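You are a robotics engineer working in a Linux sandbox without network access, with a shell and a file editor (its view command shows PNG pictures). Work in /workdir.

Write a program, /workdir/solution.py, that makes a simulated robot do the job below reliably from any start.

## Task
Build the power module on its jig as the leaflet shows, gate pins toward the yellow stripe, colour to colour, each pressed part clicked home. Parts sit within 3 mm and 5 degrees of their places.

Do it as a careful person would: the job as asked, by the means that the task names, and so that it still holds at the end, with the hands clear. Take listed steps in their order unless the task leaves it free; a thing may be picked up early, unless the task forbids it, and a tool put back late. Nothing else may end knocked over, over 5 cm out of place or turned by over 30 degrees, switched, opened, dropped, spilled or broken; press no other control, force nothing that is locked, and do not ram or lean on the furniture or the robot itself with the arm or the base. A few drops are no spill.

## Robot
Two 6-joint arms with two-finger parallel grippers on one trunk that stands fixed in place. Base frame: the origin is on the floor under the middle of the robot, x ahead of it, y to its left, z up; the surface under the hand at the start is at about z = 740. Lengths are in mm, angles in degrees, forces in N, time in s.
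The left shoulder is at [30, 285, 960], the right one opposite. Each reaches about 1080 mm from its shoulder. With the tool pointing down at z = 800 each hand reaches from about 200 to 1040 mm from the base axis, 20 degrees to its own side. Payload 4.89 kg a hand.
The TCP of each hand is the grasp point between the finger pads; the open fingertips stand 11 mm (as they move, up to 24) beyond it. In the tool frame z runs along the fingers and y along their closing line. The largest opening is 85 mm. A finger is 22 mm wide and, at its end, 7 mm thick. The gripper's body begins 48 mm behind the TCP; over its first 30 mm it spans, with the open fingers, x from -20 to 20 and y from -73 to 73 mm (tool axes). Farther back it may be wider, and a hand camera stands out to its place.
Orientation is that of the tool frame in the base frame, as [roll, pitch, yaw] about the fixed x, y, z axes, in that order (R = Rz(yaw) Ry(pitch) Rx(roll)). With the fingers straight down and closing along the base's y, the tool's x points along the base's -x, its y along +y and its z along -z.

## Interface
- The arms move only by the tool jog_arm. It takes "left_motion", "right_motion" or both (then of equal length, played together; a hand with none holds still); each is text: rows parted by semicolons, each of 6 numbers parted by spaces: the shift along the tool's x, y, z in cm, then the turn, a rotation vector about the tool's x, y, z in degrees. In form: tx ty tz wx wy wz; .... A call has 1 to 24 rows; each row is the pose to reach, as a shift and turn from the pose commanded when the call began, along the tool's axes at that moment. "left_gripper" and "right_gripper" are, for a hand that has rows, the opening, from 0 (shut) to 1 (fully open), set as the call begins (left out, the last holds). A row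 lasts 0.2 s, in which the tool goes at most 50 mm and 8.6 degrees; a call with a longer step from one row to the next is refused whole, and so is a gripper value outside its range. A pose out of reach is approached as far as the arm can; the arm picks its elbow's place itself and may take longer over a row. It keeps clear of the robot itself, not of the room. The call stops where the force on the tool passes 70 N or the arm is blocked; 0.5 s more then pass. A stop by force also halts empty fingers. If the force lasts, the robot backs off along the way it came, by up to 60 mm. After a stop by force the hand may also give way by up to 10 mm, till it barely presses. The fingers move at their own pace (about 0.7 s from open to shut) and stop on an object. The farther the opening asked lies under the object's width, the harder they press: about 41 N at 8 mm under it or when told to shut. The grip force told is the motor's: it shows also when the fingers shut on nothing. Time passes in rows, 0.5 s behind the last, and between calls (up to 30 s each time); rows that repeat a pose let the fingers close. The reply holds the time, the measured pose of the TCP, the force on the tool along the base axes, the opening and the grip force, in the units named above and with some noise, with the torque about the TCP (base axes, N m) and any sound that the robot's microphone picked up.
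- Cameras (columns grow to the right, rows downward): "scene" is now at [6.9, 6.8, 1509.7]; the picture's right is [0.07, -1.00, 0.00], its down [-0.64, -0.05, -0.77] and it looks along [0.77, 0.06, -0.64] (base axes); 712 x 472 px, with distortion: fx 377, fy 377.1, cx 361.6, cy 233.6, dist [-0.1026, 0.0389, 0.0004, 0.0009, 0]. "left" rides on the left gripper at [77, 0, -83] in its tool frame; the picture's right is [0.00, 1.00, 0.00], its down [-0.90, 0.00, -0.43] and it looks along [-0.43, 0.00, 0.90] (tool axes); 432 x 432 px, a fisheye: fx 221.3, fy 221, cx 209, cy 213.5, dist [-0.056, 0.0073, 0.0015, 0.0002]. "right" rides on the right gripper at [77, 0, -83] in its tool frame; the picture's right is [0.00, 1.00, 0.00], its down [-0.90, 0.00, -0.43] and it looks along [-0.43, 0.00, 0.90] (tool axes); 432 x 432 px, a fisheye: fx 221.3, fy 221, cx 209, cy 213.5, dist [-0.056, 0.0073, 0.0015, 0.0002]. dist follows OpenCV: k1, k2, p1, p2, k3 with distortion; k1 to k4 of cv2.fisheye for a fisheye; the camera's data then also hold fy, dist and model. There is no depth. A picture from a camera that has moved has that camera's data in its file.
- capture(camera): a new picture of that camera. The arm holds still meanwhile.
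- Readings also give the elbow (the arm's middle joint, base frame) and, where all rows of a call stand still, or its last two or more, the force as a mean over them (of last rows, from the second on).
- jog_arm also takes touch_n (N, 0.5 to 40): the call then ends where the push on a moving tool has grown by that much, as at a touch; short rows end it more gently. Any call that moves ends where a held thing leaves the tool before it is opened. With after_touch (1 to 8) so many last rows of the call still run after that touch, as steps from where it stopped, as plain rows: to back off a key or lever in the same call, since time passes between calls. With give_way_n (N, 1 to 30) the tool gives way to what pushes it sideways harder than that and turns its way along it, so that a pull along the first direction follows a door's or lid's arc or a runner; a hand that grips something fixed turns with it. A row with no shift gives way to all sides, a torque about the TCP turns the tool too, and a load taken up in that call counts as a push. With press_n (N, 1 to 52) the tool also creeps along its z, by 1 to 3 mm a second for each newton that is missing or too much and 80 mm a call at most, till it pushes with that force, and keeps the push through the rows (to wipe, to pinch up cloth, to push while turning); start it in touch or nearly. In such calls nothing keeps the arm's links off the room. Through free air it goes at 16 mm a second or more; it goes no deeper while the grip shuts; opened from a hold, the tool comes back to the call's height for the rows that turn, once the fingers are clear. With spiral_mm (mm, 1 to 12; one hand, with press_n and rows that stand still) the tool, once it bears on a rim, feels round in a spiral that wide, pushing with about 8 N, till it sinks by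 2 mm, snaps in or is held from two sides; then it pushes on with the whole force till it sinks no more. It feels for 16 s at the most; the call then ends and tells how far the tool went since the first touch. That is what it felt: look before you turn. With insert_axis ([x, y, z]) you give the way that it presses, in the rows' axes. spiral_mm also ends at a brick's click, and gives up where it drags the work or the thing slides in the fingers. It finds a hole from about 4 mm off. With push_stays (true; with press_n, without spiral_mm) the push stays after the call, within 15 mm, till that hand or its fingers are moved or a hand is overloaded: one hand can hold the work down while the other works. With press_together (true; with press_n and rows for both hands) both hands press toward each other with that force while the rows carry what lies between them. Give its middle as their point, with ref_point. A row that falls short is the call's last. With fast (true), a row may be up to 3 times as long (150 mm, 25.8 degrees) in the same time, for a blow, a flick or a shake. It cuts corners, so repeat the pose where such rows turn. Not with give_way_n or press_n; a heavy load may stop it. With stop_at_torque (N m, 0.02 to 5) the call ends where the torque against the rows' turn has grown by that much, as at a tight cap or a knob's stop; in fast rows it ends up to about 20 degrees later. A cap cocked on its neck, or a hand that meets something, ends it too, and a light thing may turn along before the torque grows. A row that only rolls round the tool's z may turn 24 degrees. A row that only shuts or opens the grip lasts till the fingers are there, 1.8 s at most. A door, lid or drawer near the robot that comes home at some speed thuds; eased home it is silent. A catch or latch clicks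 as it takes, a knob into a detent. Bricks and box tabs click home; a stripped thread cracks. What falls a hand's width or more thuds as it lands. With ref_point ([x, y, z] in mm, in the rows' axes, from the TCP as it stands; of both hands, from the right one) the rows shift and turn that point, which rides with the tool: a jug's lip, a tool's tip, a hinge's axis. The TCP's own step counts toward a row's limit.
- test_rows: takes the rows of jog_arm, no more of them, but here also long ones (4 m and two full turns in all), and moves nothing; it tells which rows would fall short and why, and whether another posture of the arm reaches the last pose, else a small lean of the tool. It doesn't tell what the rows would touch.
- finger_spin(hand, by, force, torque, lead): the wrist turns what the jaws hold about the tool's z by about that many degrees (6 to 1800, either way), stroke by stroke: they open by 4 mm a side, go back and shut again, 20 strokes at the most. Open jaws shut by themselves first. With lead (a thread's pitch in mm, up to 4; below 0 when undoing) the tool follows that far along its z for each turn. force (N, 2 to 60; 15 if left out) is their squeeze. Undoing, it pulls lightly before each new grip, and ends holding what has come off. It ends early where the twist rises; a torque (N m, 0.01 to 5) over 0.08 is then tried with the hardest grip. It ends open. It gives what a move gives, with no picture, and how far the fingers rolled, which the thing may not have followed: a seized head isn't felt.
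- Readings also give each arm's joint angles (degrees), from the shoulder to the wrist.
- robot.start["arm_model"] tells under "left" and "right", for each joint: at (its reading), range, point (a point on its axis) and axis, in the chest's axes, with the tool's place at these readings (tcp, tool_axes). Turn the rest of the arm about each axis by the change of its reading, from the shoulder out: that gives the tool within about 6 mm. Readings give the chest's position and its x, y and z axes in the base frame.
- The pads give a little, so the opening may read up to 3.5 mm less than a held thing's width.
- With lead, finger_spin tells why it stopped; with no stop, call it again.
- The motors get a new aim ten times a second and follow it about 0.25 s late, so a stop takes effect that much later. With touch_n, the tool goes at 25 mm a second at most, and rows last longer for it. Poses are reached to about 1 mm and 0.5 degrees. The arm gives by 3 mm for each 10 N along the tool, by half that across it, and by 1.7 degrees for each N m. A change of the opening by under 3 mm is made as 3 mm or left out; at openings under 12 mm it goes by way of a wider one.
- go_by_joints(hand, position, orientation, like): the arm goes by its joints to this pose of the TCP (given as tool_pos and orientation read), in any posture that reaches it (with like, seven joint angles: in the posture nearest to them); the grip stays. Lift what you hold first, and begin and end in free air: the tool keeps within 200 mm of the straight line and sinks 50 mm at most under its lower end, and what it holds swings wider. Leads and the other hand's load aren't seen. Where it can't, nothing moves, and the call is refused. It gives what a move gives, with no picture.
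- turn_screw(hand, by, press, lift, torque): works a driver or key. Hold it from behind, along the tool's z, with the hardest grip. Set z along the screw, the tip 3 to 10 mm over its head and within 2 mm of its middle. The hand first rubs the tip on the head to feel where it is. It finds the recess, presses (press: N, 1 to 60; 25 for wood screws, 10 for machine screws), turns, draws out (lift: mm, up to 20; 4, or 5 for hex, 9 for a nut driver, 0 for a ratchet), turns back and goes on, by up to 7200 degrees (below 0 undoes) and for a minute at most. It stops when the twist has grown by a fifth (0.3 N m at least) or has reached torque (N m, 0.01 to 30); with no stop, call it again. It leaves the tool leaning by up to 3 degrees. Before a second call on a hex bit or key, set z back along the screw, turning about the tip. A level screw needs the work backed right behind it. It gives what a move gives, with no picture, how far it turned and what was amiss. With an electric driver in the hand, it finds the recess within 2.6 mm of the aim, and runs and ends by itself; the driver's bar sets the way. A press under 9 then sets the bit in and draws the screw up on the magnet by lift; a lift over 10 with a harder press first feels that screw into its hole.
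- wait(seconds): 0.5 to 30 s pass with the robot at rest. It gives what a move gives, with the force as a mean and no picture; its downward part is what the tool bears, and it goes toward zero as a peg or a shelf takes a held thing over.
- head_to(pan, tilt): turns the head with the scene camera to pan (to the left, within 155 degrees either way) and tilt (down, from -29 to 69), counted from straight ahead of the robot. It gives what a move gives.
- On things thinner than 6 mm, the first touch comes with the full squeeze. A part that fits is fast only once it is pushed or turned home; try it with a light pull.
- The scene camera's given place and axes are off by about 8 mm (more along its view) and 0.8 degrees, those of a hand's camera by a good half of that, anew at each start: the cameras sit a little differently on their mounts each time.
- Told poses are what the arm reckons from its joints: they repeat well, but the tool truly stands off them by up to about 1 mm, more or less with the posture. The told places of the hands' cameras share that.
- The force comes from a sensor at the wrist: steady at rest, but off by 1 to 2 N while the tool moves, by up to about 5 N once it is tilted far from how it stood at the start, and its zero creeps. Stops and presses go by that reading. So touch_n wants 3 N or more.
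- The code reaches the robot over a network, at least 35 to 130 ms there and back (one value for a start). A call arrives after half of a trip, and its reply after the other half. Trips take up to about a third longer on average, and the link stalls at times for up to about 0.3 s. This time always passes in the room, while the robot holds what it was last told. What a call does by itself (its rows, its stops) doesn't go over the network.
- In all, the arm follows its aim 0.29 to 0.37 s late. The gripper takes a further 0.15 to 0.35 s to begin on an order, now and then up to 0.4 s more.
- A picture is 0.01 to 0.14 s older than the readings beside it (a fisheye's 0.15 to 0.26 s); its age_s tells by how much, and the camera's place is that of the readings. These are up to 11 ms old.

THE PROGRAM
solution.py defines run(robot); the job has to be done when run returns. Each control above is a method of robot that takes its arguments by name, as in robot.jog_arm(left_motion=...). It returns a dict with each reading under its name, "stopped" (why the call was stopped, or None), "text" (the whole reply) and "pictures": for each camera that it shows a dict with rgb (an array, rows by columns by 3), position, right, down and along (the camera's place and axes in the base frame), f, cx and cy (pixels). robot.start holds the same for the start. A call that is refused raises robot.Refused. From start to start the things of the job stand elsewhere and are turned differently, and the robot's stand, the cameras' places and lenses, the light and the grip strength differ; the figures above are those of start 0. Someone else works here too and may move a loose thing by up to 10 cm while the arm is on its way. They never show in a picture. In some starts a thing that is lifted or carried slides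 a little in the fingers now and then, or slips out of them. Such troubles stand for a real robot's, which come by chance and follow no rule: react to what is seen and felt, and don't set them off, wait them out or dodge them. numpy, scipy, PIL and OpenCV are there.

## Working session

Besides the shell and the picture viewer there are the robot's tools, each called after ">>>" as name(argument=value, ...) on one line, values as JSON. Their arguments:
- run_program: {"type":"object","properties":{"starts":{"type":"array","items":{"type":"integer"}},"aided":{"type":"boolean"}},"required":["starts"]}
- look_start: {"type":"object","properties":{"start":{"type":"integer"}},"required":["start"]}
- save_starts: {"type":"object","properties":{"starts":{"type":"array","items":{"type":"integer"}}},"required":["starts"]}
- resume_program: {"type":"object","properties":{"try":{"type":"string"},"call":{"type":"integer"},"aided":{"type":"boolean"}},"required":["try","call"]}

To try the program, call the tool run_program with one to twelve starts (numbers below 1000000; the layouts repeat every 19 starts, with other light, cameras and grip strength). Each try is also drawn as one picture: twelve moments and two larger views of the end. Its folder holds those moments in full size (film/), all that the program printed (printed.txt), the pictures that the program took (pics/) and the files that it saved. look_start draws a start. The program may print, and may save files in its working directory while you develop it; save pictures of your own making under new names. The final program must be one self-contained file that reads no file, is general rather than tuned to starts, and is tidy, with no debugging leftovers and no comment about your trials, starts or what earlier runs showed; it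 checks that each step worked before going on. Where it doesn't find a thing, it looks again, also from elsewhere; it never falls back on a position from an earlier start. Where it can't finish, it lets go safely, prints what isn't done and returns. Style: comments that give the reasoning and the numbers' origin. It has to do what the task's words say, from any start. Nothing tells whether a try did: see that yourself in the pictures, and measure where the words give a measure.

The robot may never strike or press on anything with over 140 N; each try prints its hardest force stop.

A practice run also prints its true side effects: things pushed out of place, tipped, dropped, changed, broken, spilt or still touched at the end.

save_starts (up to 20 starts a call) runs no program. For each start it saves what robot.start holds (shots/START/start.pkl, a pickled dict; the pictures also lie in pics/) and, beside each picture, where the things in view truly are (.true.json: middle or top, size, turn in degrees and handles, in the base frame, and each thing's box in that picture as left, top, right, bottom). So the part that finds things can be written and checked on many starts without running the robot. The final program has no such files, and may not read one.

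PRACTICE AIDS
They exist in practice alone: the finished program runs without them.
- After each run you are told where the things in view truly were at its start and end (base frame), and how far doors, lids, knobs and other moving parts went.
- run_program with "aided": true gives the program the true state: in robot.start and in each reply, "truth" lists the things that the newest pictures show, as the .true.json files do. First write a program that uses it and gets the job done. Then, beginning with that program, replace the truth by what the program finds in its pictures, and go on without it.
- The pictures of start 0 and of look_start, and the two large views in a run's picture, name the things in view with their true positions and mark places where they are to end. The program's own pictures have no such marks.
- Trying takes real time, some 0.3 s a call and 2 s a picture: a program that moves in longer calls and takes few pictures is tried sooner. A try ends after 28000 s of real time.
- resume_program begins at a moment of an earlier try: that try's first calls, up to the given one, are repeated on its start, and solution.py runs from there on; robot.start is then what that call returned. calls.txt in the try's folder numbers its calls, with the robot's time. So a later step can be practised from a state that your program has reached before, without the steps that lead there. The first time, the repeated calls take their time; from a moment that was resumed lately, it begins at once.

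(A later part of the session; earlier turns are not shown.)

```bash
cd /workdir && cat src/a_head.py src/b_parts.py
```

```text
"""Build the power module on its jig.

The hand cameras sweep the bench and are calibrated on the jig.  Every part is found by matching a small solid
model to the pictures, and is looked at again just before it is taken.  A part that lies on its side, or that no
hand can insert as it is, is first set down upright on a free spot of the bench.  Over its seat the module is
measured anew; the part is put in by feel, and pressed with the shut fingertips till it clicks and stands at its
height.  A part that has been moved or has slipped is searched for, and taken up from wherever it lies.

Lengths are in mm, angles in degrees, forces in N.  A pose is a 4 x 4 matrix.
"""
import contextlib
import functools
import itertools
import math

import cv2
import numpy as np
from scipy.optimize import least_squares
from scipy.spatial.transform import Rotation

BENCH_Z = 740.0                 # height of the bench top, from the robot's data
X, Y, Z = np.eye(3)


class Setback(Exception):
    """A step did not go as planned; the caller looks again and plans anew."""


class DeadEnd(Exception):
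    """The job cannot be finished."""


# ---------------------------------------------------------------------------------------------- poses

def unit(v):
    return v / np.maximum(np.linalg.norm(v, axis=-1, keepdims=True), 1e-12)


def pose(rotation=np.eye(3), position=(0, 0, 0)):
    result = np.eye(4)
    result[:3, :3], result[:3, 3] = rotation, position
    return result


def shift(x, y, z):
    return pose(position=(x, y, z))


def turn(axis, degrees=1.0):
    """The pose that turns about `axis` by its length times `degrees`."""
    return pose(cv2.Rodrigues(np.radians(degrees) * np.asarray(axis, float))[0])


def inverse(T):
    return pose(T[:3, :3].T, -T[:3, :3].T @ T[:3, 3])


def apply(T, points):
    return points @ T[:3, :3].T + T[:3, 3]


def rotation_vector(T):
    return Rotation.from_matrix(T[:3, :3]).as_rotvec(degrees=True)


def angle_between(A, B):
    return math.degrees(math.acos(np.clip((np.sum(A[:3, :3] * B[:3, :3]) - 1) / 2, -1, 1)))


def distance(A, B):
    return float(np.linalg.norm(A[:3, 3] - B[:3, 3]))


def nudged(T, change, pivot):
    """T shifted by change[:3] and turned by the rotation vector change[3:] about the point `pivot`."""
    return shift(*(pivot + change[:3])) @ turn(change[3:]) @ shift(*-pivot) @ T


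def raised(T, height):
    return shift(0, 0, height) @ T


def lean_of(T):
    """Angle between the vertical and the z line of a pose."""
    return math.degrees(math.acos(min(1.0, abs(T[2, 2]))))


def heading_of(T):
    """The direction on the bench of a pose's x, or of its z if the x stands upright."""
    line = T[:3, 0] if abs(T[2, 0]) < 0.7 else T[:3, 2]
    return math.degrees(math.atan2(line[1], line[0]))
# ---------------------------------------------------------------------------------------------- parts

# Colours as multiples of the bench's grey in the same picture, which cancels the light and the colour cast.
COLOURS = {name: np.array(rgb, np.float32) for name, rgb in {
    'bench': (1.0, 1.0, 1.0), 'black': (.55, .54, .55), 'hole': (.25, .25, .24), 'well': (.62, .60, .50),
    'cream': (1.95, 1.92, 1.62), 'silver': (1.85, 1.85, 1.85), 'jig': (.76, 1.07, 1.42),
    'yellow': (2.05, 1.70, .45), 'brass': (1.70, 1.30, .40), 'copper': (1.85, 1.02, .52),
    'orange': (2.10, 1.10, .45), 'green': (.58, 1.35, .68), 'red': (1.55, .45, .45), 'blue': (.48, .80, 1.65),
    'pink': (2.05, 1.27, 1.40), 'nickel': (1.98, 1.87, 1.69), 'finger': (.27, .26, .24),
}.items()}


class Solid:
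    """A convex prism along z.  A `mark` is only seen (a hole, a label); anything else is also in the way."""

    def __init__(self, outline, z0, z1, colour, mark=False):
        outline = np.array(outline, float)
        count = len(outline)
        self.colour, self.mark = colour, mark
        self.corners = np.array([(*xy, z) for z in (z0, z1) for xy in outline])
        sides = unit(np.cross(np.roll(self.corners[:count], -1, 0) - self.corners[:count], Z))
        self.normals = np.vstack([sides, Z, -Z])
        self.offsets = np.r_[np.sum(sides * self.corners[:count], 1), z1, -z0]
        self.low, self.high = self.corners.min(0), self.corners.max(0)
        self.edges = []             # (one end, other end, normals of the two faces, seen only as an outline)
        for i in range(count):
            j = (i + 1) % count
            self.edges.append((self.corners[count + i], self.corners[count + j], sides[i], Z, False))
            if z1 - z0 > 0.5:
                self.edges.append((self.corners[i], self.corners[j], sides[i], -Z, False))
                self.edges.append((self.corners[j], self.corners[count + j], sides[i], sides[j], count > 4))


def box(x, y, width, depth, z0, z1, colour, mark=False):
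    return Solid([(x + i * width / 2, y + j * depth / 2) for i, j in ((-1, -1), (1, -1), (1, 1), (-1, 1))],
                 z0, z1, colour, mark)


def rod(x, y, diameter, z0, z1, colour, mark=False):
    angles = np.radians(np.arange(0, 360, 22.5))
    return Solid(np.c_[x + diameter / 2 * np.cos(angles), y + diameter / 2 * np.sin(angles)], z0, z1, colour, mark)


def patch(x, y, width, depth, z, colour):
    return box(x, y, width, depth, z - 0.05, z + 0.05, colour, mark=True)


def spot(x, y, diameter, z, colour):
    return rod(x, y, diameter, z - 0.05, z + 0.05, colour, mark=True)


class Shape:
    """A set of solids, with points along their edges for fitting it to pictures."""

    def __init__(self, solids, spacing=2.5):
        self.solids = solids
        self.blocks = [solid for solid in solids if not solid.mark]     # what a finger has to keep clear of
        self.corners = np.vstack([s.corners for s in solids])
        self.low, self.high = self.corners.min(0).round(1), self.corners.max(0).round(1)
        self.middle = (self.low + self.high) / 2
        self.radius = float(np.linalg.norm(self.high - self.middle))
        rows = []
        for solid in solids:
            for a, b, normal_1, normal_2, outline in solid.edges:
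                count = max(1, round(np.linalg.norm(b - a) / spacing))
                rows += [(a + (b - a) * (i + 1) / (count + 1), unit(b - a), normal_1, normal_2, outline)
                         for i in range(count)]
        self.points, self.tangents, self.normals_1, self.normals_2, self.outline = map(np.array, zip(*rows))


class Grip:
    """Two opposite faces of a box: `axis` (0, 1 or 2) is the closing line, `low` and `high` are its corners.

    `offsets` are the places along the faces that the pads may take, `spin` turns the box about the part's z.
    A grip that is only `for_carrying` holds the part well enough to move it, but not to press it home.
    """

    def __init__(self, axis, low, high, offsets=range(-14, 15, 2), spin=0, for_carrying=False):
        low, high, R = np.array(low, float), np.array(high, float), turn(Z, spin)[:3, :3]
        self.line, self.middle, self.width = R[:, axis], R @ (low + high) / 2, high[axis] - low[axis]
        self.offsets, self.for_carrying = np.array(offsets, float), for_carrying
        spans = [np.arange(a + 0.5, b) - (a + b) / 2 if i != axis else [0] for i, (a, b) in enumerate(zip(low, high))]
        self.face = np.array(list(itertools.product(*spans))) @ R.T         # a point for each square millimetre


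# The ways a part can rest, as the turn from upright.
UPRIGHT, ON_FRONT, ON_END, UPSIDE_DOWN = np.eye(4), turn(X, 90), turn(Y, 90), turn(X, 180)
ANY_REST = (ON_FRONT, UPRIGHT, ON_END, UPSIDE_DOWN)


class Kind(Shape):
    """A kind of part, modelled as it stands in the module: origin under its middle, x along the module."""

    def __init__(self, name, solids, colour, count=1, grips=(), rests=(UPRIGHT,), turns=(0,), risers=(0,),
                 spacing=2.5, shades=(), telltale=None, blocks=None):
        super().__init__(solids, spacing)
        self.blocks = blocks or self.blocks
        self.name, self.count, self.grips = name, count, grips
        self.large = self.radius > 50
        self.plate = self.large and len(rests) == 1     # too wide to turn over as it falls
        self.colour = colour        # the colour by which it is spotted
        self.telltale = telltale    # a second colour that has to show, where the first could be a shadow
        self.rests = rests          # how it may be found lying
        self.turns = turns          # turns about its z that leave it the same
        self.shades = shades        # faint marks that tell its top from its bottom
        self.risers = risers        # heights above the bench at which it may be found: the stands are 12 mm high

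    def resting(self, rest, x, y, yaw, height=0.0):
        """The pose of the part at rest with its middle over (x, y)."""
        middle, lowest = apply(rest, self.middle), apply(rest, self.corners)[:, 2].min()
        return shift(x, y, BENCH_Z + height) @ turn(Z, yaw) @ shift(-middle[0], -middle[1], -lowest) @ rest


def cap_shades(width, depth, seam):
    """A cap is hollow below, which is 70 % darker, and has a seam near its top, which is 6 % darker.

    Each mark is (normal, dark points, light points, least contrast).
    """
    hollow = np.outer(np.linspace(-5, 5, 9), X)
    shades = [(-Z, hollow, hollow + (depth / 2 - 1.5) * Y, 0.25)]
    for normal, along, half, span in ((Y, X, depth / 2, width / 2), (X, Y, width / 2, depth / 2)):
        for side in (-1, 1):
            line = side * half * normal + np.outer(np.linspace(2 - span, span - 2, 15), along) + seam * Z
            shades.append((side * normal, line, np.vstack([line - 1.4 * Z, line + 1.4 * Z]), 0.03))
    return shades


# All sizes below are measured in calibrated close-ups of the parts.
PITCH = 42.2                                                    # between the three bays
BAYS = (-PITCH, 0.0, PITCH)
POSTS = [(x, y) for x in (-88.0, 88.0) for y in (16.0, -16.0)]  # the jig's four pins
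BAY_Y, HEADER_Y, TERMINAL_X, LUG_Y, LID_Y = 4.7, -22.9, 68.6, 10.2, 6.2
BED_Z, FRAME_Z, FLOOR_Z, FRAME_TOP, LID_TOP = 18.0, 21.0, 23.0, 39.0, 45.0     # heights over the bench
COVER_COLOURS = ('orange', 'green', 'yellow')                   # the lid's patches from left to right
HALF_TURN, ANY_TURN = (0, 180), (0, 90, 180, 270)

JIG = Kind('jig', [box(0, 0, 242, 110.2, 0, 10, 'jig'), box(0, 0, 193.6, 41.7, 10, BED_Z, 'silver'),
                   patch(0, -47.9, 190, 12.4, 10.2, 'yellow')]
           + [rod(x, y, 5, BED_Z, 40, 'well') for x, y in POSTS], 'jig', spacing=8)
BASEPLATE = Kind('baseplate', [box(0, 0, 194, 52, 0, 5, 'nickel')] + [spot(x, y, 6, 5, 'hole') for x, y in POSTS],
                 'nickel', grips=[Grip(1, (-97, -26, 0), (97, 26, 5), (0, -10, 10, -20, 20))],
                 turns=HALF_TURN, risers=(12, 0), spacing=6)
FRAME = Kind('frame', [box(0, 0, 150, 59, 0, 18, 'cream'), box(0, 0, 201, 59, 0, 10, 'cream')]
             + [patch(x, BAY_Y, 39, 43, 18, 'well') for x in BAYS]
             + [patch(x, HEADER_Y, 18.8, 7.8, 18, 'well') for x in BAYS]
             + [patch(x, BAY_Y, 8.8, 18.8, 18, 'well') for x in (-TERMINAL_X, TERMINAL_X)]
             + [patch(-TERMINAL_X, -11.8, 9, 8, 18, 'red'), patch(TERMINAL_X, -11.8, 9, 8, 18, 'blue')]
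             + [spot(x, y, 10.6, 10, 'hole') for x, y in POSTS],
             'cream', grips=[Grip(1, (-75, -29.5, 0), (75, 29.5, 18), (0, -20, 20))], spacing=6,
             blocks=[box(0, 27.85, 150, 3.3, 0, 18, 'cream'), box(0, -23.15, 150, 12.7, 0, 18, 'cream')]
             + [box(side * x, 0, width, 59, 0, height, 'cream') for side in (-1, 1)
                for x, width, height in ((PITCH / 2, 3.2, 18), (68.35, 13.3, 18), (87.75, 25.5, 10))])
BUSHING = Kind('bushing', [rod(0, 0, 9.8, 0, 8, 'brass'), rod(0, 0, 13.8, 8, 18, 'brass')]
               + [spot(0, 0, 6, z, 'hole') for z in (0, 18)],
               'brass', count=4, grips=[Grip(0, (-6.9, -2, 8), (6.9, 2, 18), spin=spin) for spin in (0, 45, 90, 135)]
               + [Grip(2, (-4, -4, 0), (4, 4, 18), for_carrying=True)],
               rests=(ON_FRONT, UPRIGHT, UPSIDE_DOWN), turns=ANY_TURN, spacing=1.5)
SUBSTRATE = Kind('substrate', [box(0, 0, 38, 42, 0, 1.5, 'silver'), patch(0, 0, 34.6, 38.6, 1.6, 'copper'),
                               box(0, LUG_Y, 14, 2.5, 1.5, 37, 'copper')]
                 + [patch(x, y, w, d, 1.8, 'black') for x in (-8.5, 8.5) for y, w, d in ((-11, 10, 10), (0, 8, 5))],
                 'copper', count=3, spacing=3,
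                 grips=[Grip(axis, (-7, LUG_Y - 1.25, 12), (7, LUG_Y + 1.25, 37), for_carrying=axis == 0)
                        for axis in (1, 0)])
TERMINALS = [Kind(colour + ' terminal', [box(0, 0, 8, 18, 0, 24, colour), box(0, 0, 2, 14, 24, 38, 'copper')],
                  colour, grips=[Grip(axis, (-4, -9, 0), (4, 9, 24)) for axis in (0, 1)],
                  rests=(UPRIGHT, ON_END, ON_FRONT), turns=HALF_TURN, spacing=2)
             for colour in ('red', 'blue')]
HEADER = Kind('header', [box(0, 0, 18, 7, 0, 19, 'black')]
              + [box(x, 0, 1.6, 1.6, 19, 26, 'brass') for x in (-5.0, -1.67, 1.67, 5.0)],
              'black', count=3, grips=[Grip(axis, (-9, -3.5, 0), (9, 3.5, 19)) for axis in (0, 1)]
              + [Grip(2, (-6, -3.5, 0), (6, 3.5, 26), for_carrying=True)],
              rests=(ON_FRONT, UPRIGHT, ON_END), turns=HALF_TURN, spacing=2, telltale='brass')
LID = Kind('lid', [box(0, 0, 125.4, 47, 0, 6, 'black')]
           + [patch(x, 8.7, 16.8, 5.4, 6, 'hole') for x in BAYS]
           + [patch(x, -3.9, 22.4, 7.5, 6, colour) for x, colour in zip(BAYS, COVER_COLOURS)],
           'black', grips=[Grip(1, (-62, -23.5, 0), (62, 23.5, 6), (-PITCH / 2, PITCH / 2))], risers=(12, 0),
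           spacing=4)
COVERS = [Kind(colour + ' cover', [box(0, 0, 22, 11, 0, 19, colour)], colour,
               grips=[Grip(axis, (-11, -5.5, 0), (11, 5.5, 19), for_carrying=axis == 2) for axis in (0, 1, 2)],
               rests=ANY_REST, turns=HALF_TURN, spacing=2, shades=cap_shades(22, 11, 16.3))
          for colour in COVER_COLOURS]
BAR = Kind('shorting bar', [box(0, 0, 109, 11, 0, 12, 'pink')], 'pink',
           grips=[Grip(axis, (-54, -5.5, 0), (54, 5.5, 12), (0, -PITCH / 2, PITCH / 2), for_carrying=axis == 2)
                  for axis in (1, 2)],
           rests=ANY_REST, turns=HALF_TURN, spacing=4, shades=cap_shades(109, 11, 8.25))
KINDS = [FRAME, BASEPLATE, LID, BAR, SUBSTRATE, *COVERS, *TERMINALS, BUSHING, HEADER]     # the plainest to see first


class Body:
    """A shape somewhere in the room."""

    def __init__(self, shape, T):
        self.shape, self.T = shape, T
        self.rivals = []            # other poses that its picture allows
        self.surveyed = False       # whether it was measured from several sides
        self.askew = False          # whether it lies on anything but the bare bench

    @property
    def middle(self):
        return apply(self.T, self.shape.middle)

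    @property
    def base(self):
        """The height of its lowest point over the bench."""
        return apply(self.T, self.shape.corners)[:, 2].min() - BENCH_Z

    @property
    def top(self):
        return apply(self.T, self.shape.corners)[:, 2].max() - BENCH_Z


def fingertip(opening):
    """How far the fingertips stand beyond the TCP: each swings on a 57 mm link, from 11 (open) to 24.2."""
    return 24.2 - 57.15 + math.sqrt(57.15 ** 2 - (opening / 2 - 6) ** 2)


@functools.lru_cache(maxsize=None)
def hand_shapes(opening):
    """What a hand's camera sees of its own hand: the two pads, and generous boxes that hide the rest."""
    tip, half = fingertip(opening), opening / 2
    pads, rest = [], [box(0, 0, 50, 180, -90, -44, None)]
    for side in (-1, 1):
        pads.append(box(0, side * (half + 3.2), 22, 6.4, tip - 38, tip - 3.7, 'finger'))
        rest.append(box(0, side * (half + 10.5), 24, 8, tip - 38, tip - 10, None))
        rest.append(box(0, side * (half + 17), 42, 42, -60, tip - 32, None))
    return Shape(pads), Shape(rest, spacing=100)
```

```bash
cd /workdir && cat src/d_room.py src/e_arm.py
```

```text
# ---------------------------------------------------------------------------------------------- clearance

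FAR = 30.0                      # gaps wider than this are not told apart


class Blocks:
    """Boxes with rounded edges, as arrays; a ball is a box of no size."""

    def __init__(self, rows):
        self.middles, self.axes, self.halves, self.radii = (np.array(column, float) for column in zip(*rows))

    def outside(self, points):
        """For each point and block, the way from the block to the point, in the block's axes."""
        local = np.einsum('fij,...fi->...fj', self.axes, points[..., None, :] - self.middles)
        return local - np.clip(local, -self.halves, self.halves)


def block_rows(bodies, radius=0.0):
    return [(apply(body.T, (solid.low + solid.high) / 2), body.T[:3, :3], (solid.high - solid.low) / 2, radius)
            for body in bodies for solid in body.shape.blocks]


def gaps(middles, axes, halves, radii, fixed):
    """The least gap to the `fixed` blocks for each of several placings of a set of moving blocks.

    Near pairs are tested along the separating axes of two boxes, which never overstates a gap.
    """
    outside = fixed.outside(middles)
    n, m, f = np.nonzero(np.linalg.norm(outside, axis=-1) < (np.linalg.norm(halves, axis=1) + radii + FAR)[:, None])
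    own, other = axes[n, m], fixed.axes[f]
    crossed = np.cross(own.transpose(0, 2, 1)[:, :, None], other.transpose(0, 2, 1)[:, None]).reshape(-1, 9, 3)
    lines = unit(np.concatenate([own.transpose(0, 2, 1), other.transpose(0, 2, 1), crossed,
                                 np.einsum('pij,pj->pi', other, outside[n, m, f])[:, None]], 1))
    gap = (np.abs(lines @ (middles[n, m] - fixed.middles[f])[..., None]) - np.abs(lines @ own) @ halves[m, :, None]
           - np.abs(lines @ other) @ fixed.halves[f, :, None])[..., 0].max(1, initial=0) - radii[m] - fixed.radii[f]
    result = np.full(len(middles), FAR)
    np.minimum.at(result, n, gap)
    return result


def hand_rows(narrow, wide):
    """The room, in tool axes, that a hand takes while its opening changes between two values.

    The two pads come first.  The sizes are from the robot's data and from the hand camera's view of its fingers.
    """
    tip, rows = fingertip(narrow), []
    for breadth, thickness, back, front, spare in ((11, 7.3, tip - 38, tip, 0), (11, 12, tip - 38, tip - 11, 1),
                                                   (17, 30, -48, tip - 38, 2)):
        for side in (-1, 1):
            inner, outer = narrow / 2, wide / 2 + thickness
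            rows.append(((0, side * (inner + outer) / 2, (back + front) / 2), np.eye(3),
                         (breadth, (outer - inner) / 2, (front - back) / 2), spare))
    rows.append(((0, 0, -70), np.eye(3), (18, 60 + 0.14 * wide, 20), 3))            # links
    rows.append(((0, 0, -150), np.eye(3), (0, 0, 40), 47))                          # body and force sensor
    rows.append(((62, 0, -95), np.eye(3), (20, 0, 0), 22))                          # camera on its bracket
    return rows

# ---------------------------------------------------------------------------------------------- arms

# The arm's build, read off the joint axes in robot.start['arm_model'].
SHOULDER = np.array([60.0, 420.0, 960.0])       # of the left arm; the right one is its mirror image
UPPER_ARM, FOREARM, SIDE_STEP, WRIST_STEP, HAND_LENGTH = 425.0, 392.0, 134.0, 100.0, 242.0
LONGEST = 813.5                 # the span of upper arm and forearm with the elbow bent by 10 degrees
WRIST_RADIUS = 72.0             # the housings of the wrist joints, with 5 mm to spare
WIDEST = 85.0
ROW_LENGTH, ROW_TURN, ROW_COUNT = 44.0, 7.6, 24     # a little under the limits of jog_arm
POINTING_DOWN = turn(Y, 180)
TOUCH = 3.5                     # the force sensor is off by up to 2 N while the tool moves
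TRAVEL_HEIGHT = 46.0            # the tallest loose part is 38 mm high, and may not be where it was last seen


class Hand:
    """One arm with its gripper and its camera."""

    def __init__(self, robot, side):
        self.robot, self.side, self.sign = robot, side, 1 if side == 'left' else -1
        self.shoulder = SHOULDER * (1, self.sign, 1)
        self.limits = np.delete(np.array(robot.start['arm_model'][side]['range']), 2, 0)
        # Near a straight elbow or wrist, small moves would need fast joints.
        self.limits[2, 0], self.limits[4] = 9, (25, 155)
        self.clicks = 0                     # how many have been heard while this hand moved
        self.read(robot.start)
        self.aim = self.T                   # the commanded pose, from which the rows of a call count
        self.mounts = [inverse(self.T) @ told_pose(robot.start['pictures'][side])]
        self.mount = self.mounts[0]         # the camera in the tool's frame, as told
        self.mount_error = np.eye(4)        # from the told camera to the true one
        self.load = None                    # the held part, in the tool's frame
        self.holds = False                  # whether the fingers still have it

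    def read(self, reply):
        rotation = Rotation.from_euler('xyz', reply[self.side + '_orientation'], degrees=True).as_matrix()
        self.T = pose(rotation, reply[self.side + '_tool_pos'])
        self.opening = max(0.0, min(WIDEST, reply[self.side + '_opening']))
        self.force = np.array(reply.get(self.side + '_mean force', reply[self.side + '_force']), float)
        heard = str(reply.get('heard'))
        self.clicks += heard.count('snap') + heard.count('click') - heard.count('pop')      # a part pops as it comes out

    # Kinematics, for arrays of tool poses

    def posture(self, poses):
        """Joint angles (elbow up), the degrees left to the nearest limit, and the middles of the wrist's housings."""
        side, along, across = self.sign, poses[:, :3, 2], poses[:, :3, 0]
        wrist = poses[:, :3, 3] - HAND_LENGTH * along
        away = wrist - self.shoulder
        heading = np.arctan2(away[:, 1], away[:, 0]) \
            + side * np.arcsin(SIDE_STEP / np.maximum(np.hypot(away[:, 0], away[:, 1]), SIDE_STEP))
        ahead = np.c_[np.cos(heading), np.sin(heading), 0 * heading]
        outward = side * np.cross(Z, ahead)
        dip = np.arctan2(-np.sum(along * ahead, 1), -along[:, 2])
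        step = np.cos(dip)[:, None] * ahead - np.sin(dip)[:, None] * Z
        knee = wrist - WRIST_STEP * step
        radius, height = np.sum((knee - self.shoulder) * ahead, 1), knee[:, 2] - self.shoulder[2]
        span = np.hypot(radius, height)
        elbow = np.arccos(np.clip((span ** 2 - UPPER_ARM ** 2 - FOREARM ** 2) / (2 * UPPER_ARM * FOREARM), -1, 1))
        lift = np.arctan2(radius, height) - np.arctan2(FOREARM * np.sin(elbow), UPPER_ARM + FOREARM * np.cos(elbow))
        swing = np.arccos(np.clip(-np.sum(along * outward, 1), -1, 1))
        roll = side * np.arctan2(np.sum(np.cross(step, across) * along, 1), -np.sum(step * across, 1))
        joints = np.degrees(np.c_[-side * heading, lift, elbow, lift + elbow - dip, swing, roll])
        leeway = np.minimum(joints - self.limits[:, 0], self.limits[:, 1] - joints).min(1)
        # The wrist also keeps away from the trunk and from where the other arm rests; 5 mm count as a degree.
        leeway = np.minimum(leeway, np.minimum(side * wrist[:, 1] + 350, wrist[:, 0] - 380) / 5)
        return joints, leeway, np.stack([wrist, knee, knee + SIDE_STEP * outward], 1)

    def orientation(self, joints):
        """The tool's orientations for an array of joint angles."""
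        side = self.sign
        angles = np.c_[-side * joints[:, 0], joints[:, 1] + joints[:, 2] - joints[:, 3], side * joints[:, 4]]
        flange = np.array([[-1, 0, 0], [0, 0, -side], [0, -side, 0]])
        return Rotation.from_euler('ZYX', angles, degrees=True).as_matrix() @ flange \
            @ Rotation.from_euler('z', -side * joints[:, 5:], degrees=True).as_matrix()

    def room(self, poses, obstacles, openings, load=None, leeway=5.0):
        """For each pose: the least gap to the obstacles (negative if out of reach), and the hand's least height.

        The pads are meant to come near the bench, so its gap counts only for the rest of the arm.
        """
        _, left_over, housings = self.posture(poses)
        possible = left_over > leeway
        gap, lowest = np.full(len(poses), -1.0), np.zeros(len(poses))
        if possible.any():
            poses, housings = poses[possible], housings[possible]
            rows = hand_rows(min(openings), max(openings))
            count = len(rows)
            balls = [((0, 0, 0), np.eye(3), (0, 0, 0), WRIST_RADIUS)] * 3
            own = Blocks(rows + block_rows([load] if load else []) + balls)
            middles = np.einsum('nij,mj->nmi', poses[:, :3, :3], own.middles) + poses[:, None, :3, 3]
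            middles[:, -3:] = housings
            axes = poses[:, None, :3, :3] @ own.axes
            heights = middles[..., 2] - np.sum(np.abs(axes[:, :, 2]) * own.halves, -1) - own.radii - BENCH_Z
            arm_heights = np.c_[heights[:, 2:count], heights[:, -3:]].min(1)
            gap[possible] = np.minimum(gaps(middles, axes, own.halves, own.radii, obstacles), arm_heights)
            lowest[possible] = heights.min(1)
        return gap, lowest

    def drawn_in(self, poses):
        """The poses, moved toward the shoulder as far as they lie beyond the arm's length."""
        end = self.posture(poses)[2][:, 2] - self.shoulder
        beyond = np.hypot(end[:, 0], end[:, 1]) - np.sqrt(LONGEST ** 2 - end[:, 2] ** 2)
        poses = poses.copy()
        poses[:, :2, 3] -= np.maximum(beyond, 0)[:, None] * unit(end[:, :2])
        return poses

    def path(self, start, goal, timing=1.0):
        """Poses along the straight line, four to a row.  The wrist's joints turn evenly, or late or early."""
        ends = self.posture(np.array([start, goal]))[0]
        for rows in itertools.count(max(1, int(distance(start, goal) / ROW_LENGTH))):
            share = np.linspace(0, 1, 4 * rows + 1)[:, None]
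            turned = share ** timing if timing >= 1 else 1 - (1 - share) ** (1 / timing)
            poses = np.tile(np.eye(4), (len(share), 1, 1))
            poses[:, :3, 3] = start[:3, 3] + share * (goal[:3, 3] - start[:3, 3])
            poses[:, :3, :3] = self.orientation(ends[0] + turned * (ends[1] - ends[0]))
            poses = self.drawn_in(poses)
            if all(angle_between(a, b) < ROW_TURN and distance(a, b) < ROW_LENGTH
                   for a, b in zip(poses[::4], poses[4::4])):
                return poses

    # Moves

    def jog(self, poses, opening=None, **options):
        """One call of jog_arm."""
        start, steps = self.T, [inverse(self.aim) @ T for T in poses]
        options[self.side + '_motion'] = '; '.join(
            ' '.join('%.4f' % value for value in (*step[:3, 3] / 10, *rotation_vector(step))) for step in steps)
        if opening is not None:
            options[self.side + '_gripper'] = min(1.0, max(0.0, opening / WIDEST))
        try:
            reply = self.robot.jog_arm(**options)
        except self.robot.Refused as refusal:
            raise Setback('a move was refused: %s' % refusal) from None
        self.read(reply)
        # The commanded pose is not told.  The arm stops up to half a millimetre beside it, anew at each move, so
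        # only a third of what is amiss is taken over; all of it after a stop or a press, which reset that pose.
        amiss = inverse(poses[-1]) @ self.T
        share = 1 if reply['stopped'] or 'press_n' in options or distance(poses[-1], self.T) > 2.5 else 1 / 3
        self.aim = poses[-1] @ shift(*share * amiss[:3, 3]) @ turn(rotation_vector(amiss), share)
        self.holds = bool(self.load) and self.opening > 1 and 'left the tool' not in str(reply['stopped'])
        if self.load and not self.holds:        # the hand went on for some tenths of a second after the part fell
            way = (self.T - start)[:3, 3]
            self.load.T = inverse(self.T) @ shift(*-unit(way) * min(50, np.linalg.norm(way))) @ self.T @ self.load.T
            raise Setback('the %s slipped out of the fingers' % self.load.shape.name)
        return reply

    def follow(self, poses, opening=None):
        """Move through free air."""
        for first in range(0, len(poses), ROW_COUNT):
            reply = self.jog(poses[first:first + ROW_COUNT], opening)
            if reply['stopped'] or 'out of reach' in reply['text']:
                raise Setback('the %s arm stopped on its way: %s' % (self.side, reply['stopped'] or 'out of reach'))

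    def go(self, goal, opening=None, rest=0):
        """Move straight to a pose, and stay there for `rest` rows."""
        poses = self.path(self.aim, goal)
        self.follow([*poses[4::4], *[poses[-1]] * rest], opening)

    def rise(self, height):
        """Straight up, till the TCP is at least this high over the bench."""
        if self.T[2, 3] < BENCH_Z + height - 2:
            self.go(raised(self.aim, BENCH_Z + height - self.T[2, 3]))

    def feel(self, goal, pace=5.0, force=TOUCH):
        """Move to a nearby pose by `pace` mm a row; tells whether something was touched on the way."""
        start, count = self.aim, math.ceil(distance(self.aim, goal) / pace + 1e-6)
        change = np.r_[goal[:3, 3] - start[:3, 3], rotation_vector(goal @ inverse(start))]
        poses = [nudged(start, change * min(1, row / count), start[:3, 3]) for row in range(1, count + 2)]
        return any(self.jog(poses[first:first + ROW_COUNT], touch_n=force)['stopped']
                   for first in range(0, len(poses), ROW_COUNT))

    def approach(self, near, goal, pace):
        """Feel the way to a goal, from `near` on at a slower pace."""
        return self.feel(near) or self.feel(goal, pace)

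    def grip(self, opening):
        self.jog([self.aim], opening)

    def route(self, start, goal, obstacles, openings):
        """The lowest way across that is clear, as the poses between going straight up and straight down."""
        leeway = min(0, self.posture(start[None])[1][0] - 2)        # an arm that stands at a limit may leave it
        for height in BENCH_Z + np.arange(70, 330, 12):
            ends = [raised(T, max(0, height - T[2, 3])) for T in (start, goal)]
            for timing in (1, 2, 0.5):
                poses = self.path(*ends, timing)
                gap, lowest = self.room(poses, obstacles, openings, self.load, leeway)
                if gap.min() > 8 and lowest.min() > TRAVEL_HEIGHT:
                    return poses
                if gap.min() >= 0:
                    break           # it is within reach, so only more height can help
        return None

    def travel(self, goal, obstacles, opening=None):
        """Go up, across and down.  The opening changes on the way across."""
        openings = (self.opening, self.opening if opening is None else opening)
        poses = self.route(self.T, goal, obstacles, openings)
        if poses is None:
            raise Setback('the %s arm has no clear way' % self.side)
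        if distance(self.T, poses[0]) > 2:
            self.go(poses[0])
        if distance(poses[-1], goal) > 2:
            self.follow(poses[4::4], opening)
            self.go(goal, rest=1)
        else:
            self.follow([*poses[4::4], poses[-1], poses[-1]], opening)

    # Pictures

    def photograph(self):
        """A picture and the opening.  The camera's told pose has less noise than the tool's, so it replaces it."""
        picture = self.robot.capture(camera=self.side)['pictures'][self.side]
        self.mounts.append(inverse(self.T) @ told_pose(picture))
        mean = np.mean(self.mounts, 0)
        self.mount = pose(Rotation.from_matrix(mean[:3, :3]).as_matrix(), mean[:3, 3])
        self.T = told_pose(picture) @ inverse(self.mount)
        return picture, self.opening

    def view(self, picture, opening):
        told = told_pose(picture)
        return View(picture, told @ self.mount_error, told @ inverse(self.mount), opening)

    def toward_shoulder(self, point, degrees, bearing=0.0):
        """The turn that tips the vertical at a point toward the shoulder, or `bearing` beside it."""
        return turn(apply(turn(Z, bearing), unit(np.cross(Z, self.shoulder - point))), degrees)

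    def sight_poses(self, point, reach, slant, bearing=0.0, pitch=0.0):
        """Tool poses, all round the line of sight, that put the camera `reach` away from a point.

        The line is `slant` off the vertical, toward the shoulder or `bearing` beside it.  The fingers are parallel
        to it, or turned by `pitch` about their closing line, which brings the point nearer to the picture's middle.
        """
        line = self.toward_shoulder(point, slant, bearing)
        poses = np.array([line @ turn(Z, yaw) @ POINTING_DOWN @ turn(Y, pitch) for yaw in range(0, 360, 15)])
        poses[:, :3, 3] = point + reach * line[:3, 2] - poses[:, :3, :3] @ (self.mount @ self.mount_error)[:3, 3]
        return poses

    def effort(self, poses, start=None):
        """How far the joints have to turn to these poses."""
        joints = self.posture(np.concatenate([[self.T if start is None else start], poses]))[0]
        return np.abs(joints[1:] - joints[0]).max(1)
```

```bash
cd /workdir && cat src/g_scene.py
```

```text
# ---------------------------------------------------------------------------------------------- the bench

# Merits of a match: parts in the open reach 1.1 to 1.5, a look-alike 1.1, a shadow or a half hidden part 0.7.
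CERTAIN, LIKELY, FAINT = 1.2, 0.75, 0.48


def plain_block(T, length, width, height):
    return Body(Shape([box(0, 0, length, width, 0, height, None)], spacing=1e4), T)


def easel_block(x, y, yaw, width):
    """The leaflet on its stand, from the middle of its lower edge.  It leans back by 28 degrees; 24 are assumed."""
    return plain_block(shift(x, y, BENCH_Z) @ turn(Z, yaw) @ turn(Y, 24) @ shift(20, 0, 0), 40, width, 360)


def overlap(a, b):
    """Whether the middle of either body lies over the other."""
    def covers(body, point):
        outline = cv2.convexHull(apply(body.T, body.shape.corners)[:, :2].astype(np.float32))
        return cv2.pointPolygonTest(outline, tuple(point[:2]), True) > -2

    near = math.dist(a.middle[:2], b.middle[:2]) < max(a.shape.radius, b.shape.radius) + 2
    return near and (covers(a, b.middle) or covers(b, a.middle))


def alike(a, b):
    """Whether two poses of a part differ by no more than a fit in all freedoms may err, which is 2.5 mm."""
    return math.dist(a.middle, b.middle) < 2.5 and abs(a.base - b.base) < 2.5 and abs(a.top - b.top) < 2.5 \
        and a.T[:3, 2] @ b.T[:3, 2] > 0.98


class Scene:
    """What is known to stand on the bench."""

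    def __init__(self):
        # Until they are seen, the bench and the leaflet are taken to bound the strip that the arms can work in.
        self.outline = np.array([(630, -520), (1000, -520), (1000, 620), (630, 620)], np.float32)
        self.easel = easel_block(1000, 0, 0, 1600)
        self.module = []            # the jig and the parts seated on it
        self.loose = []             # parts that are still to be fitted
        self.stands = {}            # for a kind of plate, the stand on which it was first seen
        self.strays = []            # whatever else was seen
        self.hints = []             # places where a part was lost
        self.doubts = []            # places where a part did not lie as it seemed to
        self.misses = []            # tool poses at which a grasp failed

    @property
    def props(self):
        """The bare stands.  Each is taken to be as wide as its plate, which cannot hold where a part lies."""
        return [stand for stand in self.stands.values() if not any(overlap(stand, part) for part in self.loose)]

    @property
    def bodies(self):
        return self.module + self.loose + self.props

    def neighbours(self, kind):
        """What a part of this kind is seen against.  A large part may cover a stand."""
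        return self.module + self.loose if kind.large else self.bodies

    def obstacles(self, without=None, also=()):
        return Blocks(block_rows([b for b in (*self.bodies, *self.strays, self.easel, *also) if b is not without]))

    def missing(self, kind):
        return kind.count - sum(body.shape is kind for body in self.module + self.loose)

    def inside(self, point):
        """How far a point lies inside the bench's outline."""
        return cv2.pointPolygonTest(self.outline, tuple(map(float, point[:2])), True)

    def fits(self, body, obstacles):
        """Whether a part could be set down there, clear of the rest and of the bench's edges."""
        own = Blocks(block_rows([body]))
        return gaps(own.middles[None], own.axes[None], own.halves, own.radii, obstacles)[0] > 6 \
            and min(self.inside(corner) for corner in apply(body.T, body.shape.solids[0].corners)) > 15

    def balanced(self, view, held=()):
        return view.balance(self.bodies + [self.easel, *held], (self.outline.min(0), self.outline.max(0)))

    def flat(self, view, middle, reach, step, hiding=()):
        """A flattened view of the bench alone, without the leaflet and the floor."""
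        flat = Flat(view, middle, reach, step, [self.easel, *hiding])
        on_bench = np.zeros_like(flat.valid)
        cv2.fillConvexPoly(on_bench, np.round((self.outline - flat.low) / step).astype(np.int32), 1)
        flat.valid *= on_bench
        return flat

    def chart(self, views):
        """Find the bench's outline and the leaflet from where the views show bare bench."""
        step, middle, reach = 4.0, np.array([900.0, 0.0]), 900
        seen = bare = False
        for view in views:
            flat = Flat(view, middle, reach, step)
            near = (flat.valid > 0) & (np.linalg.norm(flat.points[..., :2] - view.eye[:2], axis=-1) < 270)
            seen = seen | near
            bare = bare | (near & (cv2.erode((flat.misfit('bench') < 2).astype(np.uint8), np.ones((3, 3))) > 0))
        _, labels, stats, _ = cv2.connectedComponentsWithStats(bare.astype(np.uint8), connectivity=4)
        bare = labels == 1 + stats[1:, 4].argmax()
        bench = flat.points[bare, :2]
        centre, size, angle = cv2.minAreaRect(bench.astype(np.float32))
        self.outline = cv2.boxPoints((centre, (size[0] + 16, size[1] + 16), angle))     # with its white rim
        # The leaflet is what is left beyond the jig when all that is narrower than 70 mm has been rubbed out.
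        covered = seen & ~bare & (flat.points[..., 0] > self.module[0].middle[0] + 70) \
            & (flat.points[..., 1] > bench[:, 1].min() + 20) & (flat.points[..., 1] < bench[:, 1].max() - 20)
        covered = cv2.morphologyEx(covered.astype(np.uint8), cv2.MORPH_OPEN, np.ones((17, 17)))
        count, labels, stats, _ = cv2.connectedComponentsWithStats(covered)
        if count > 1:
            leaflet = labels == 1 + stats[1:, 4].argmax()
            rows = np.flatnonzero(leaflet.any(1))
            y, x = flat.points[rows, 0, 1], flat.points[0, leaflet[rows].argmax(1), 0] + step
            slope = np.median((x[25:] - x[:-25]) / (y[25:] - y[:-25])) if len(y) > 25 else 0.0
            offset = np.median(x - slope * y)
            ends = y[np.abs(x - slope * y - offset) < 14][[0, -1]]
            width = max(np.ptp(ends), 420) + 26         # an A3 sheet, with 13 mm to spare on either side
            self.easel = easel_block(offset + slope * ends.mean(), ends.mean(), -math.degrees(math.atan(slope)), width)

    def recognise(self, views, middles, reach, expected=()):
        """Add the missing parts that the views show around their middles: large before small, certain before likely."""
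        for large in (True, False):
            kinds, doubtful = [kind for kind in KINDS if kind.large == large and self.missing(kind)], []
            flats = [self.flat(view, middle, reach + 90 * large, view.grain * (1 + large), self.neighbours(kinds[0]))
                     for view, middle in zip(views, middles) if kinds]
            for kind in kinds:
                seeds = [(flat, seed) for flat in flats for seed in flat.seeds(kind)]
                for flat, seed in sorted(seeds, key=lambda pair: math.dist(pair[1], pair[0].view.eye[:2])):
                    rivals = flat.match(kind, seed) if self.missing(kind) and flat.shows(seed) else []
                    if rivals and rivals[0][1] > 0.25:
                        merit, body = self.closest_fit(kind, rivals, flat, expected)
                        if merit < CERTAIN:
                            doubtful.append((merit, body))
                        else:
                            self.add(body, flats)
                            dbg('  found', kind.name, merit, body.middle)
            for merit, body in sorted(doubtful, key=lambda entry: -entry[0]):
                if merit > LIKELY:
                    self.add(body, flats)
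                    dbg('  found' if body in self.loose else '  dropped', body.shape.name, merit, body.middle)

    def add(self, part, flats=()):
        """Note a loose part, unless its place is taken or all of its kind are known."""
        if self.missing(part.shape) and not any(overlap(part, body) for body in self.loose + self.module[:1]):
            self.loose.append(part)
            if part.base > 8:
                size = (part.shape.high - part.shape.low)[:2]
                self.stands.setdefault(part.shape, plain_block(raised(part.T, -part.base), *size, part.base))
            for flat in flats:
                flat.hide(part)

    def judge(self, kind, T, flats, others, spread=FLAT):
        """Fit a pose to these views: a merit for its edges, colours and marks; the edges' share; the body."""
        body = Body(kind, T)
        body.T, quality = fit(body, [flat.view for flat in flats], others, spread)
        if kind is BUSHING:         # it is round, so the fit may have spun it about its axis at will
            body.T = body.T @ turn(Z, -rotation_vector(inverse(T) @ body.T)[2])
        looks = np.mean([flat.likeness(body) / 2 + shading(body, flat.view) / 4 for flat in flats])
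        lacking = 0.6 - 3 * np.clip(np.mean([flat.likeness(body, kind.telltale) for flat in flats]), 0, 0.2)
        return quality + looks - lacking, quality, body

    def ledges(self, point, margin):
        """The heights over the bench of the level tops that lie under a point, or up to `margin` beside it."""
        blocks = Blocks(block_rows(self.bodies))
        under = np.all(np.abs(blocks.outside(point)[:, :2]) < margin, 1) & (blocks.axes[:, 2, 2] > 0.99)
        heights = {0, *np.round((blocks.middles + blocks.halves)[under, 2] - BENCH_Z, 1)}
        return [height for height in heights if -3 < point[2] - BENCH_Z - height < 32]

    def locate(self, kind, views, middle, reach, least=LIKELY, hunches=()):
        """Find a part in views from several sides, however it lies and whatever it lies on; None if it is not there."""
        flats = [self.flat(view, middle, reach + kind.radius + 70, 1.0 + kind.large)
                 .expect(self.props + self.module + self.loose) for view in views]
        hollow = [Body(Shape(FRAME.blocks, 1e4), b.T) if b.shape is FRAME else b for b in self.neighbours(kind)]

        def likeness(T):
            return np.mean([flat.likeness(Body(kind, T)) for flat in flats])

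        def likeliest(poses, count):
            return [T for T in sorted(poses, key=likeness)[-count:] if likeness(T) > 0.1]

        def judged(poses, spread):
            fits = [self.judge(kind, T, flats, hollow, spread) for T in poses]
            return [(merit - 0.1 * any(spread[3:5]), body) for merit, _, body in fits if body.base > -2.5]

        # Its outline may hardly tell one end of a part from the other, so each guess is also tried turned over.
        random = np.random.default_rng(len(self.doubts))
        guesses = [tumbled_pose(kind, flats, middle, reach, random) for _ in range(3)] + list(hunches)
        flips = [shift(*kind.middle) @ turn(axis, angle) @ shift(*-kind.middle) for axis, angle in
                 [(X, 0), *itertools.product([Z] if kind.plate else [X, Y, Z], (180, 90, -90))]]
        found = judged(likeliest([guess @ flip for guess in guesses for flip in flips], 24), FREE)
        place, level = apply(max(guesses, key=likeness), kind.middle), []
        for flat in flats:
            seed = flat.low + flat.cells(place) * flat.step
            resting = [T for _, _, T in flat.match(kind, seed, self.ledges(place, 4) + list(kind.risers))]
            level += judged(likeliest(resting, 10), FLAT)
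        # In its own seat a part has much the colour of what it covers, so that only its edges show.
        seats = [self.module[0].T @ seat.offset for seat in SEATS[len(self.module) - 1:] if seat.kind is kind]
        found += judged([raised(T, 1) for T in seats if math.dist(T[:2, 3], middle[:2]) < reach], LEVEL)
        merit, part = max(found + level, key=lambda entry: entry[0], default=(0, None))
        dbg('located', kind.name, np.sort([j[0] for j in found + level])[::-1][:6], part and part.middle, part and part.T[2, :3])
        if merit < least or self.inside(part.middle) < -5:
            return None
        part = max((entry for entry in level if alike(entry[1], part)), key=lambda entry: entry[0], default=(0, part))[1]
        part.surveyed = True
        part.askew = np.abs(part.T[2, :3]).max() < 1 - 1e-9 or round(part.base) not in kind.risers
        dbg('   ->', merit, part.askew, part.middle, heading_of(part.T))
        return part

    def closest_fit(self, kind, rivals, flat, expected):
        """The best of the poses that fill the part's outline; a near tie goes to the pose that was expected."""
        judged = []
        for area, _, T in rivals:
            if area > 0.65 * rivals[0][0]:
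                merit, quality, body = self.judge(kind, T, [flat], self.neighbours(kind))
                known = any(b.shape is kind and b.T[:3, 2] @ T[:3, 2] > 0.9 and distance(b.T, T) < 5 for b in expected)
                judged.append((merit + 0.25 * known + area / rivals[0][0], merit + 0.25 * known, body))
                dbg('  rival', kind.name, rivals[0][1], area / rivals[0][0], quality, merit, known + 0, body.middle, heading_of(body.T), body.T[2, :3])
        best, merit, body = max(judged, key=lambda entry: entry[0])
        body.rivals = [other.T for score, _, other in judged if other is not body and score > best - 0.5]
        return merit, body

    def update(self, view, middle, reach):
        """Take in a view: parts near its middle are found anew, parts that are gone are dropped, the rest is noted."""
        step = view.grain
        flat = self.flat(view, middle, reach + 40, step, self.module)
        expected = list(self.loose)
        for body in expected:
            near = np.linalg.norm(body.middle[:2] - middle[:2]) < (25 if body.shape.large else 60)
            in_sight = flat.in_sight(body) > (0.35 if near else 0.55)
            if in_sight and not body.askew and (near or flat.likeness(body) < 0.2):
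                if body.shape is HEADER and body.T[2, 2] > 0.9:
                    # From above, its top shines as light as its shadow: only its edges tell where it stands.
                    body.T, quality = fit(body, [view], self.bodies, FLAT, reaches=(6, 4, 2.5, 1.5))
                    dbg('tracked', quality)
                    if quality > 0.55:
                        continue
                self.loose.remove(body)
        self.recognise([view], [middle], reach, expected)
        self.strays = [stray for stray in self.strays
                       if flat.in_sight(stray) < 0.5 and not any(overlap(stray, body) for body in self.loose)]
        for body in self.loose + self.props:
            flat.hide(body)
        beside = cv2.erode(flat.valid, np.ones((round(20 / step),) * 2)) == 0       # where known things cast shadows
        odd = (flat.misfit('bench') > 3.5) & (flat.valid > 0) & ~(beside & (flat.misfit('black') < 3))
        odd = cv2.morphologyEx(odd.astype(np.uint8), cv2.MORPH_OPEN, np.ones((round(6 / step),) * 2))
        for contour in cv2.findContours(odd, cv2.RETR_EXTERNAL, cv2.CHAIN_APPROX_SIMPLE)[0]:
            (x, y), (length, width), angle = cv2.minAreaRect((contour * step + flat.low).astype(np.float32))
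            if length * width > 60 and self.inside((x, y)) > 12:
                dbg('stray', x, y, length, width)
                self.strays.append(plain_block(shift(x, y, BENCH_Z) @ turn(Z, angle), length + 2, width + 2, 38))
```

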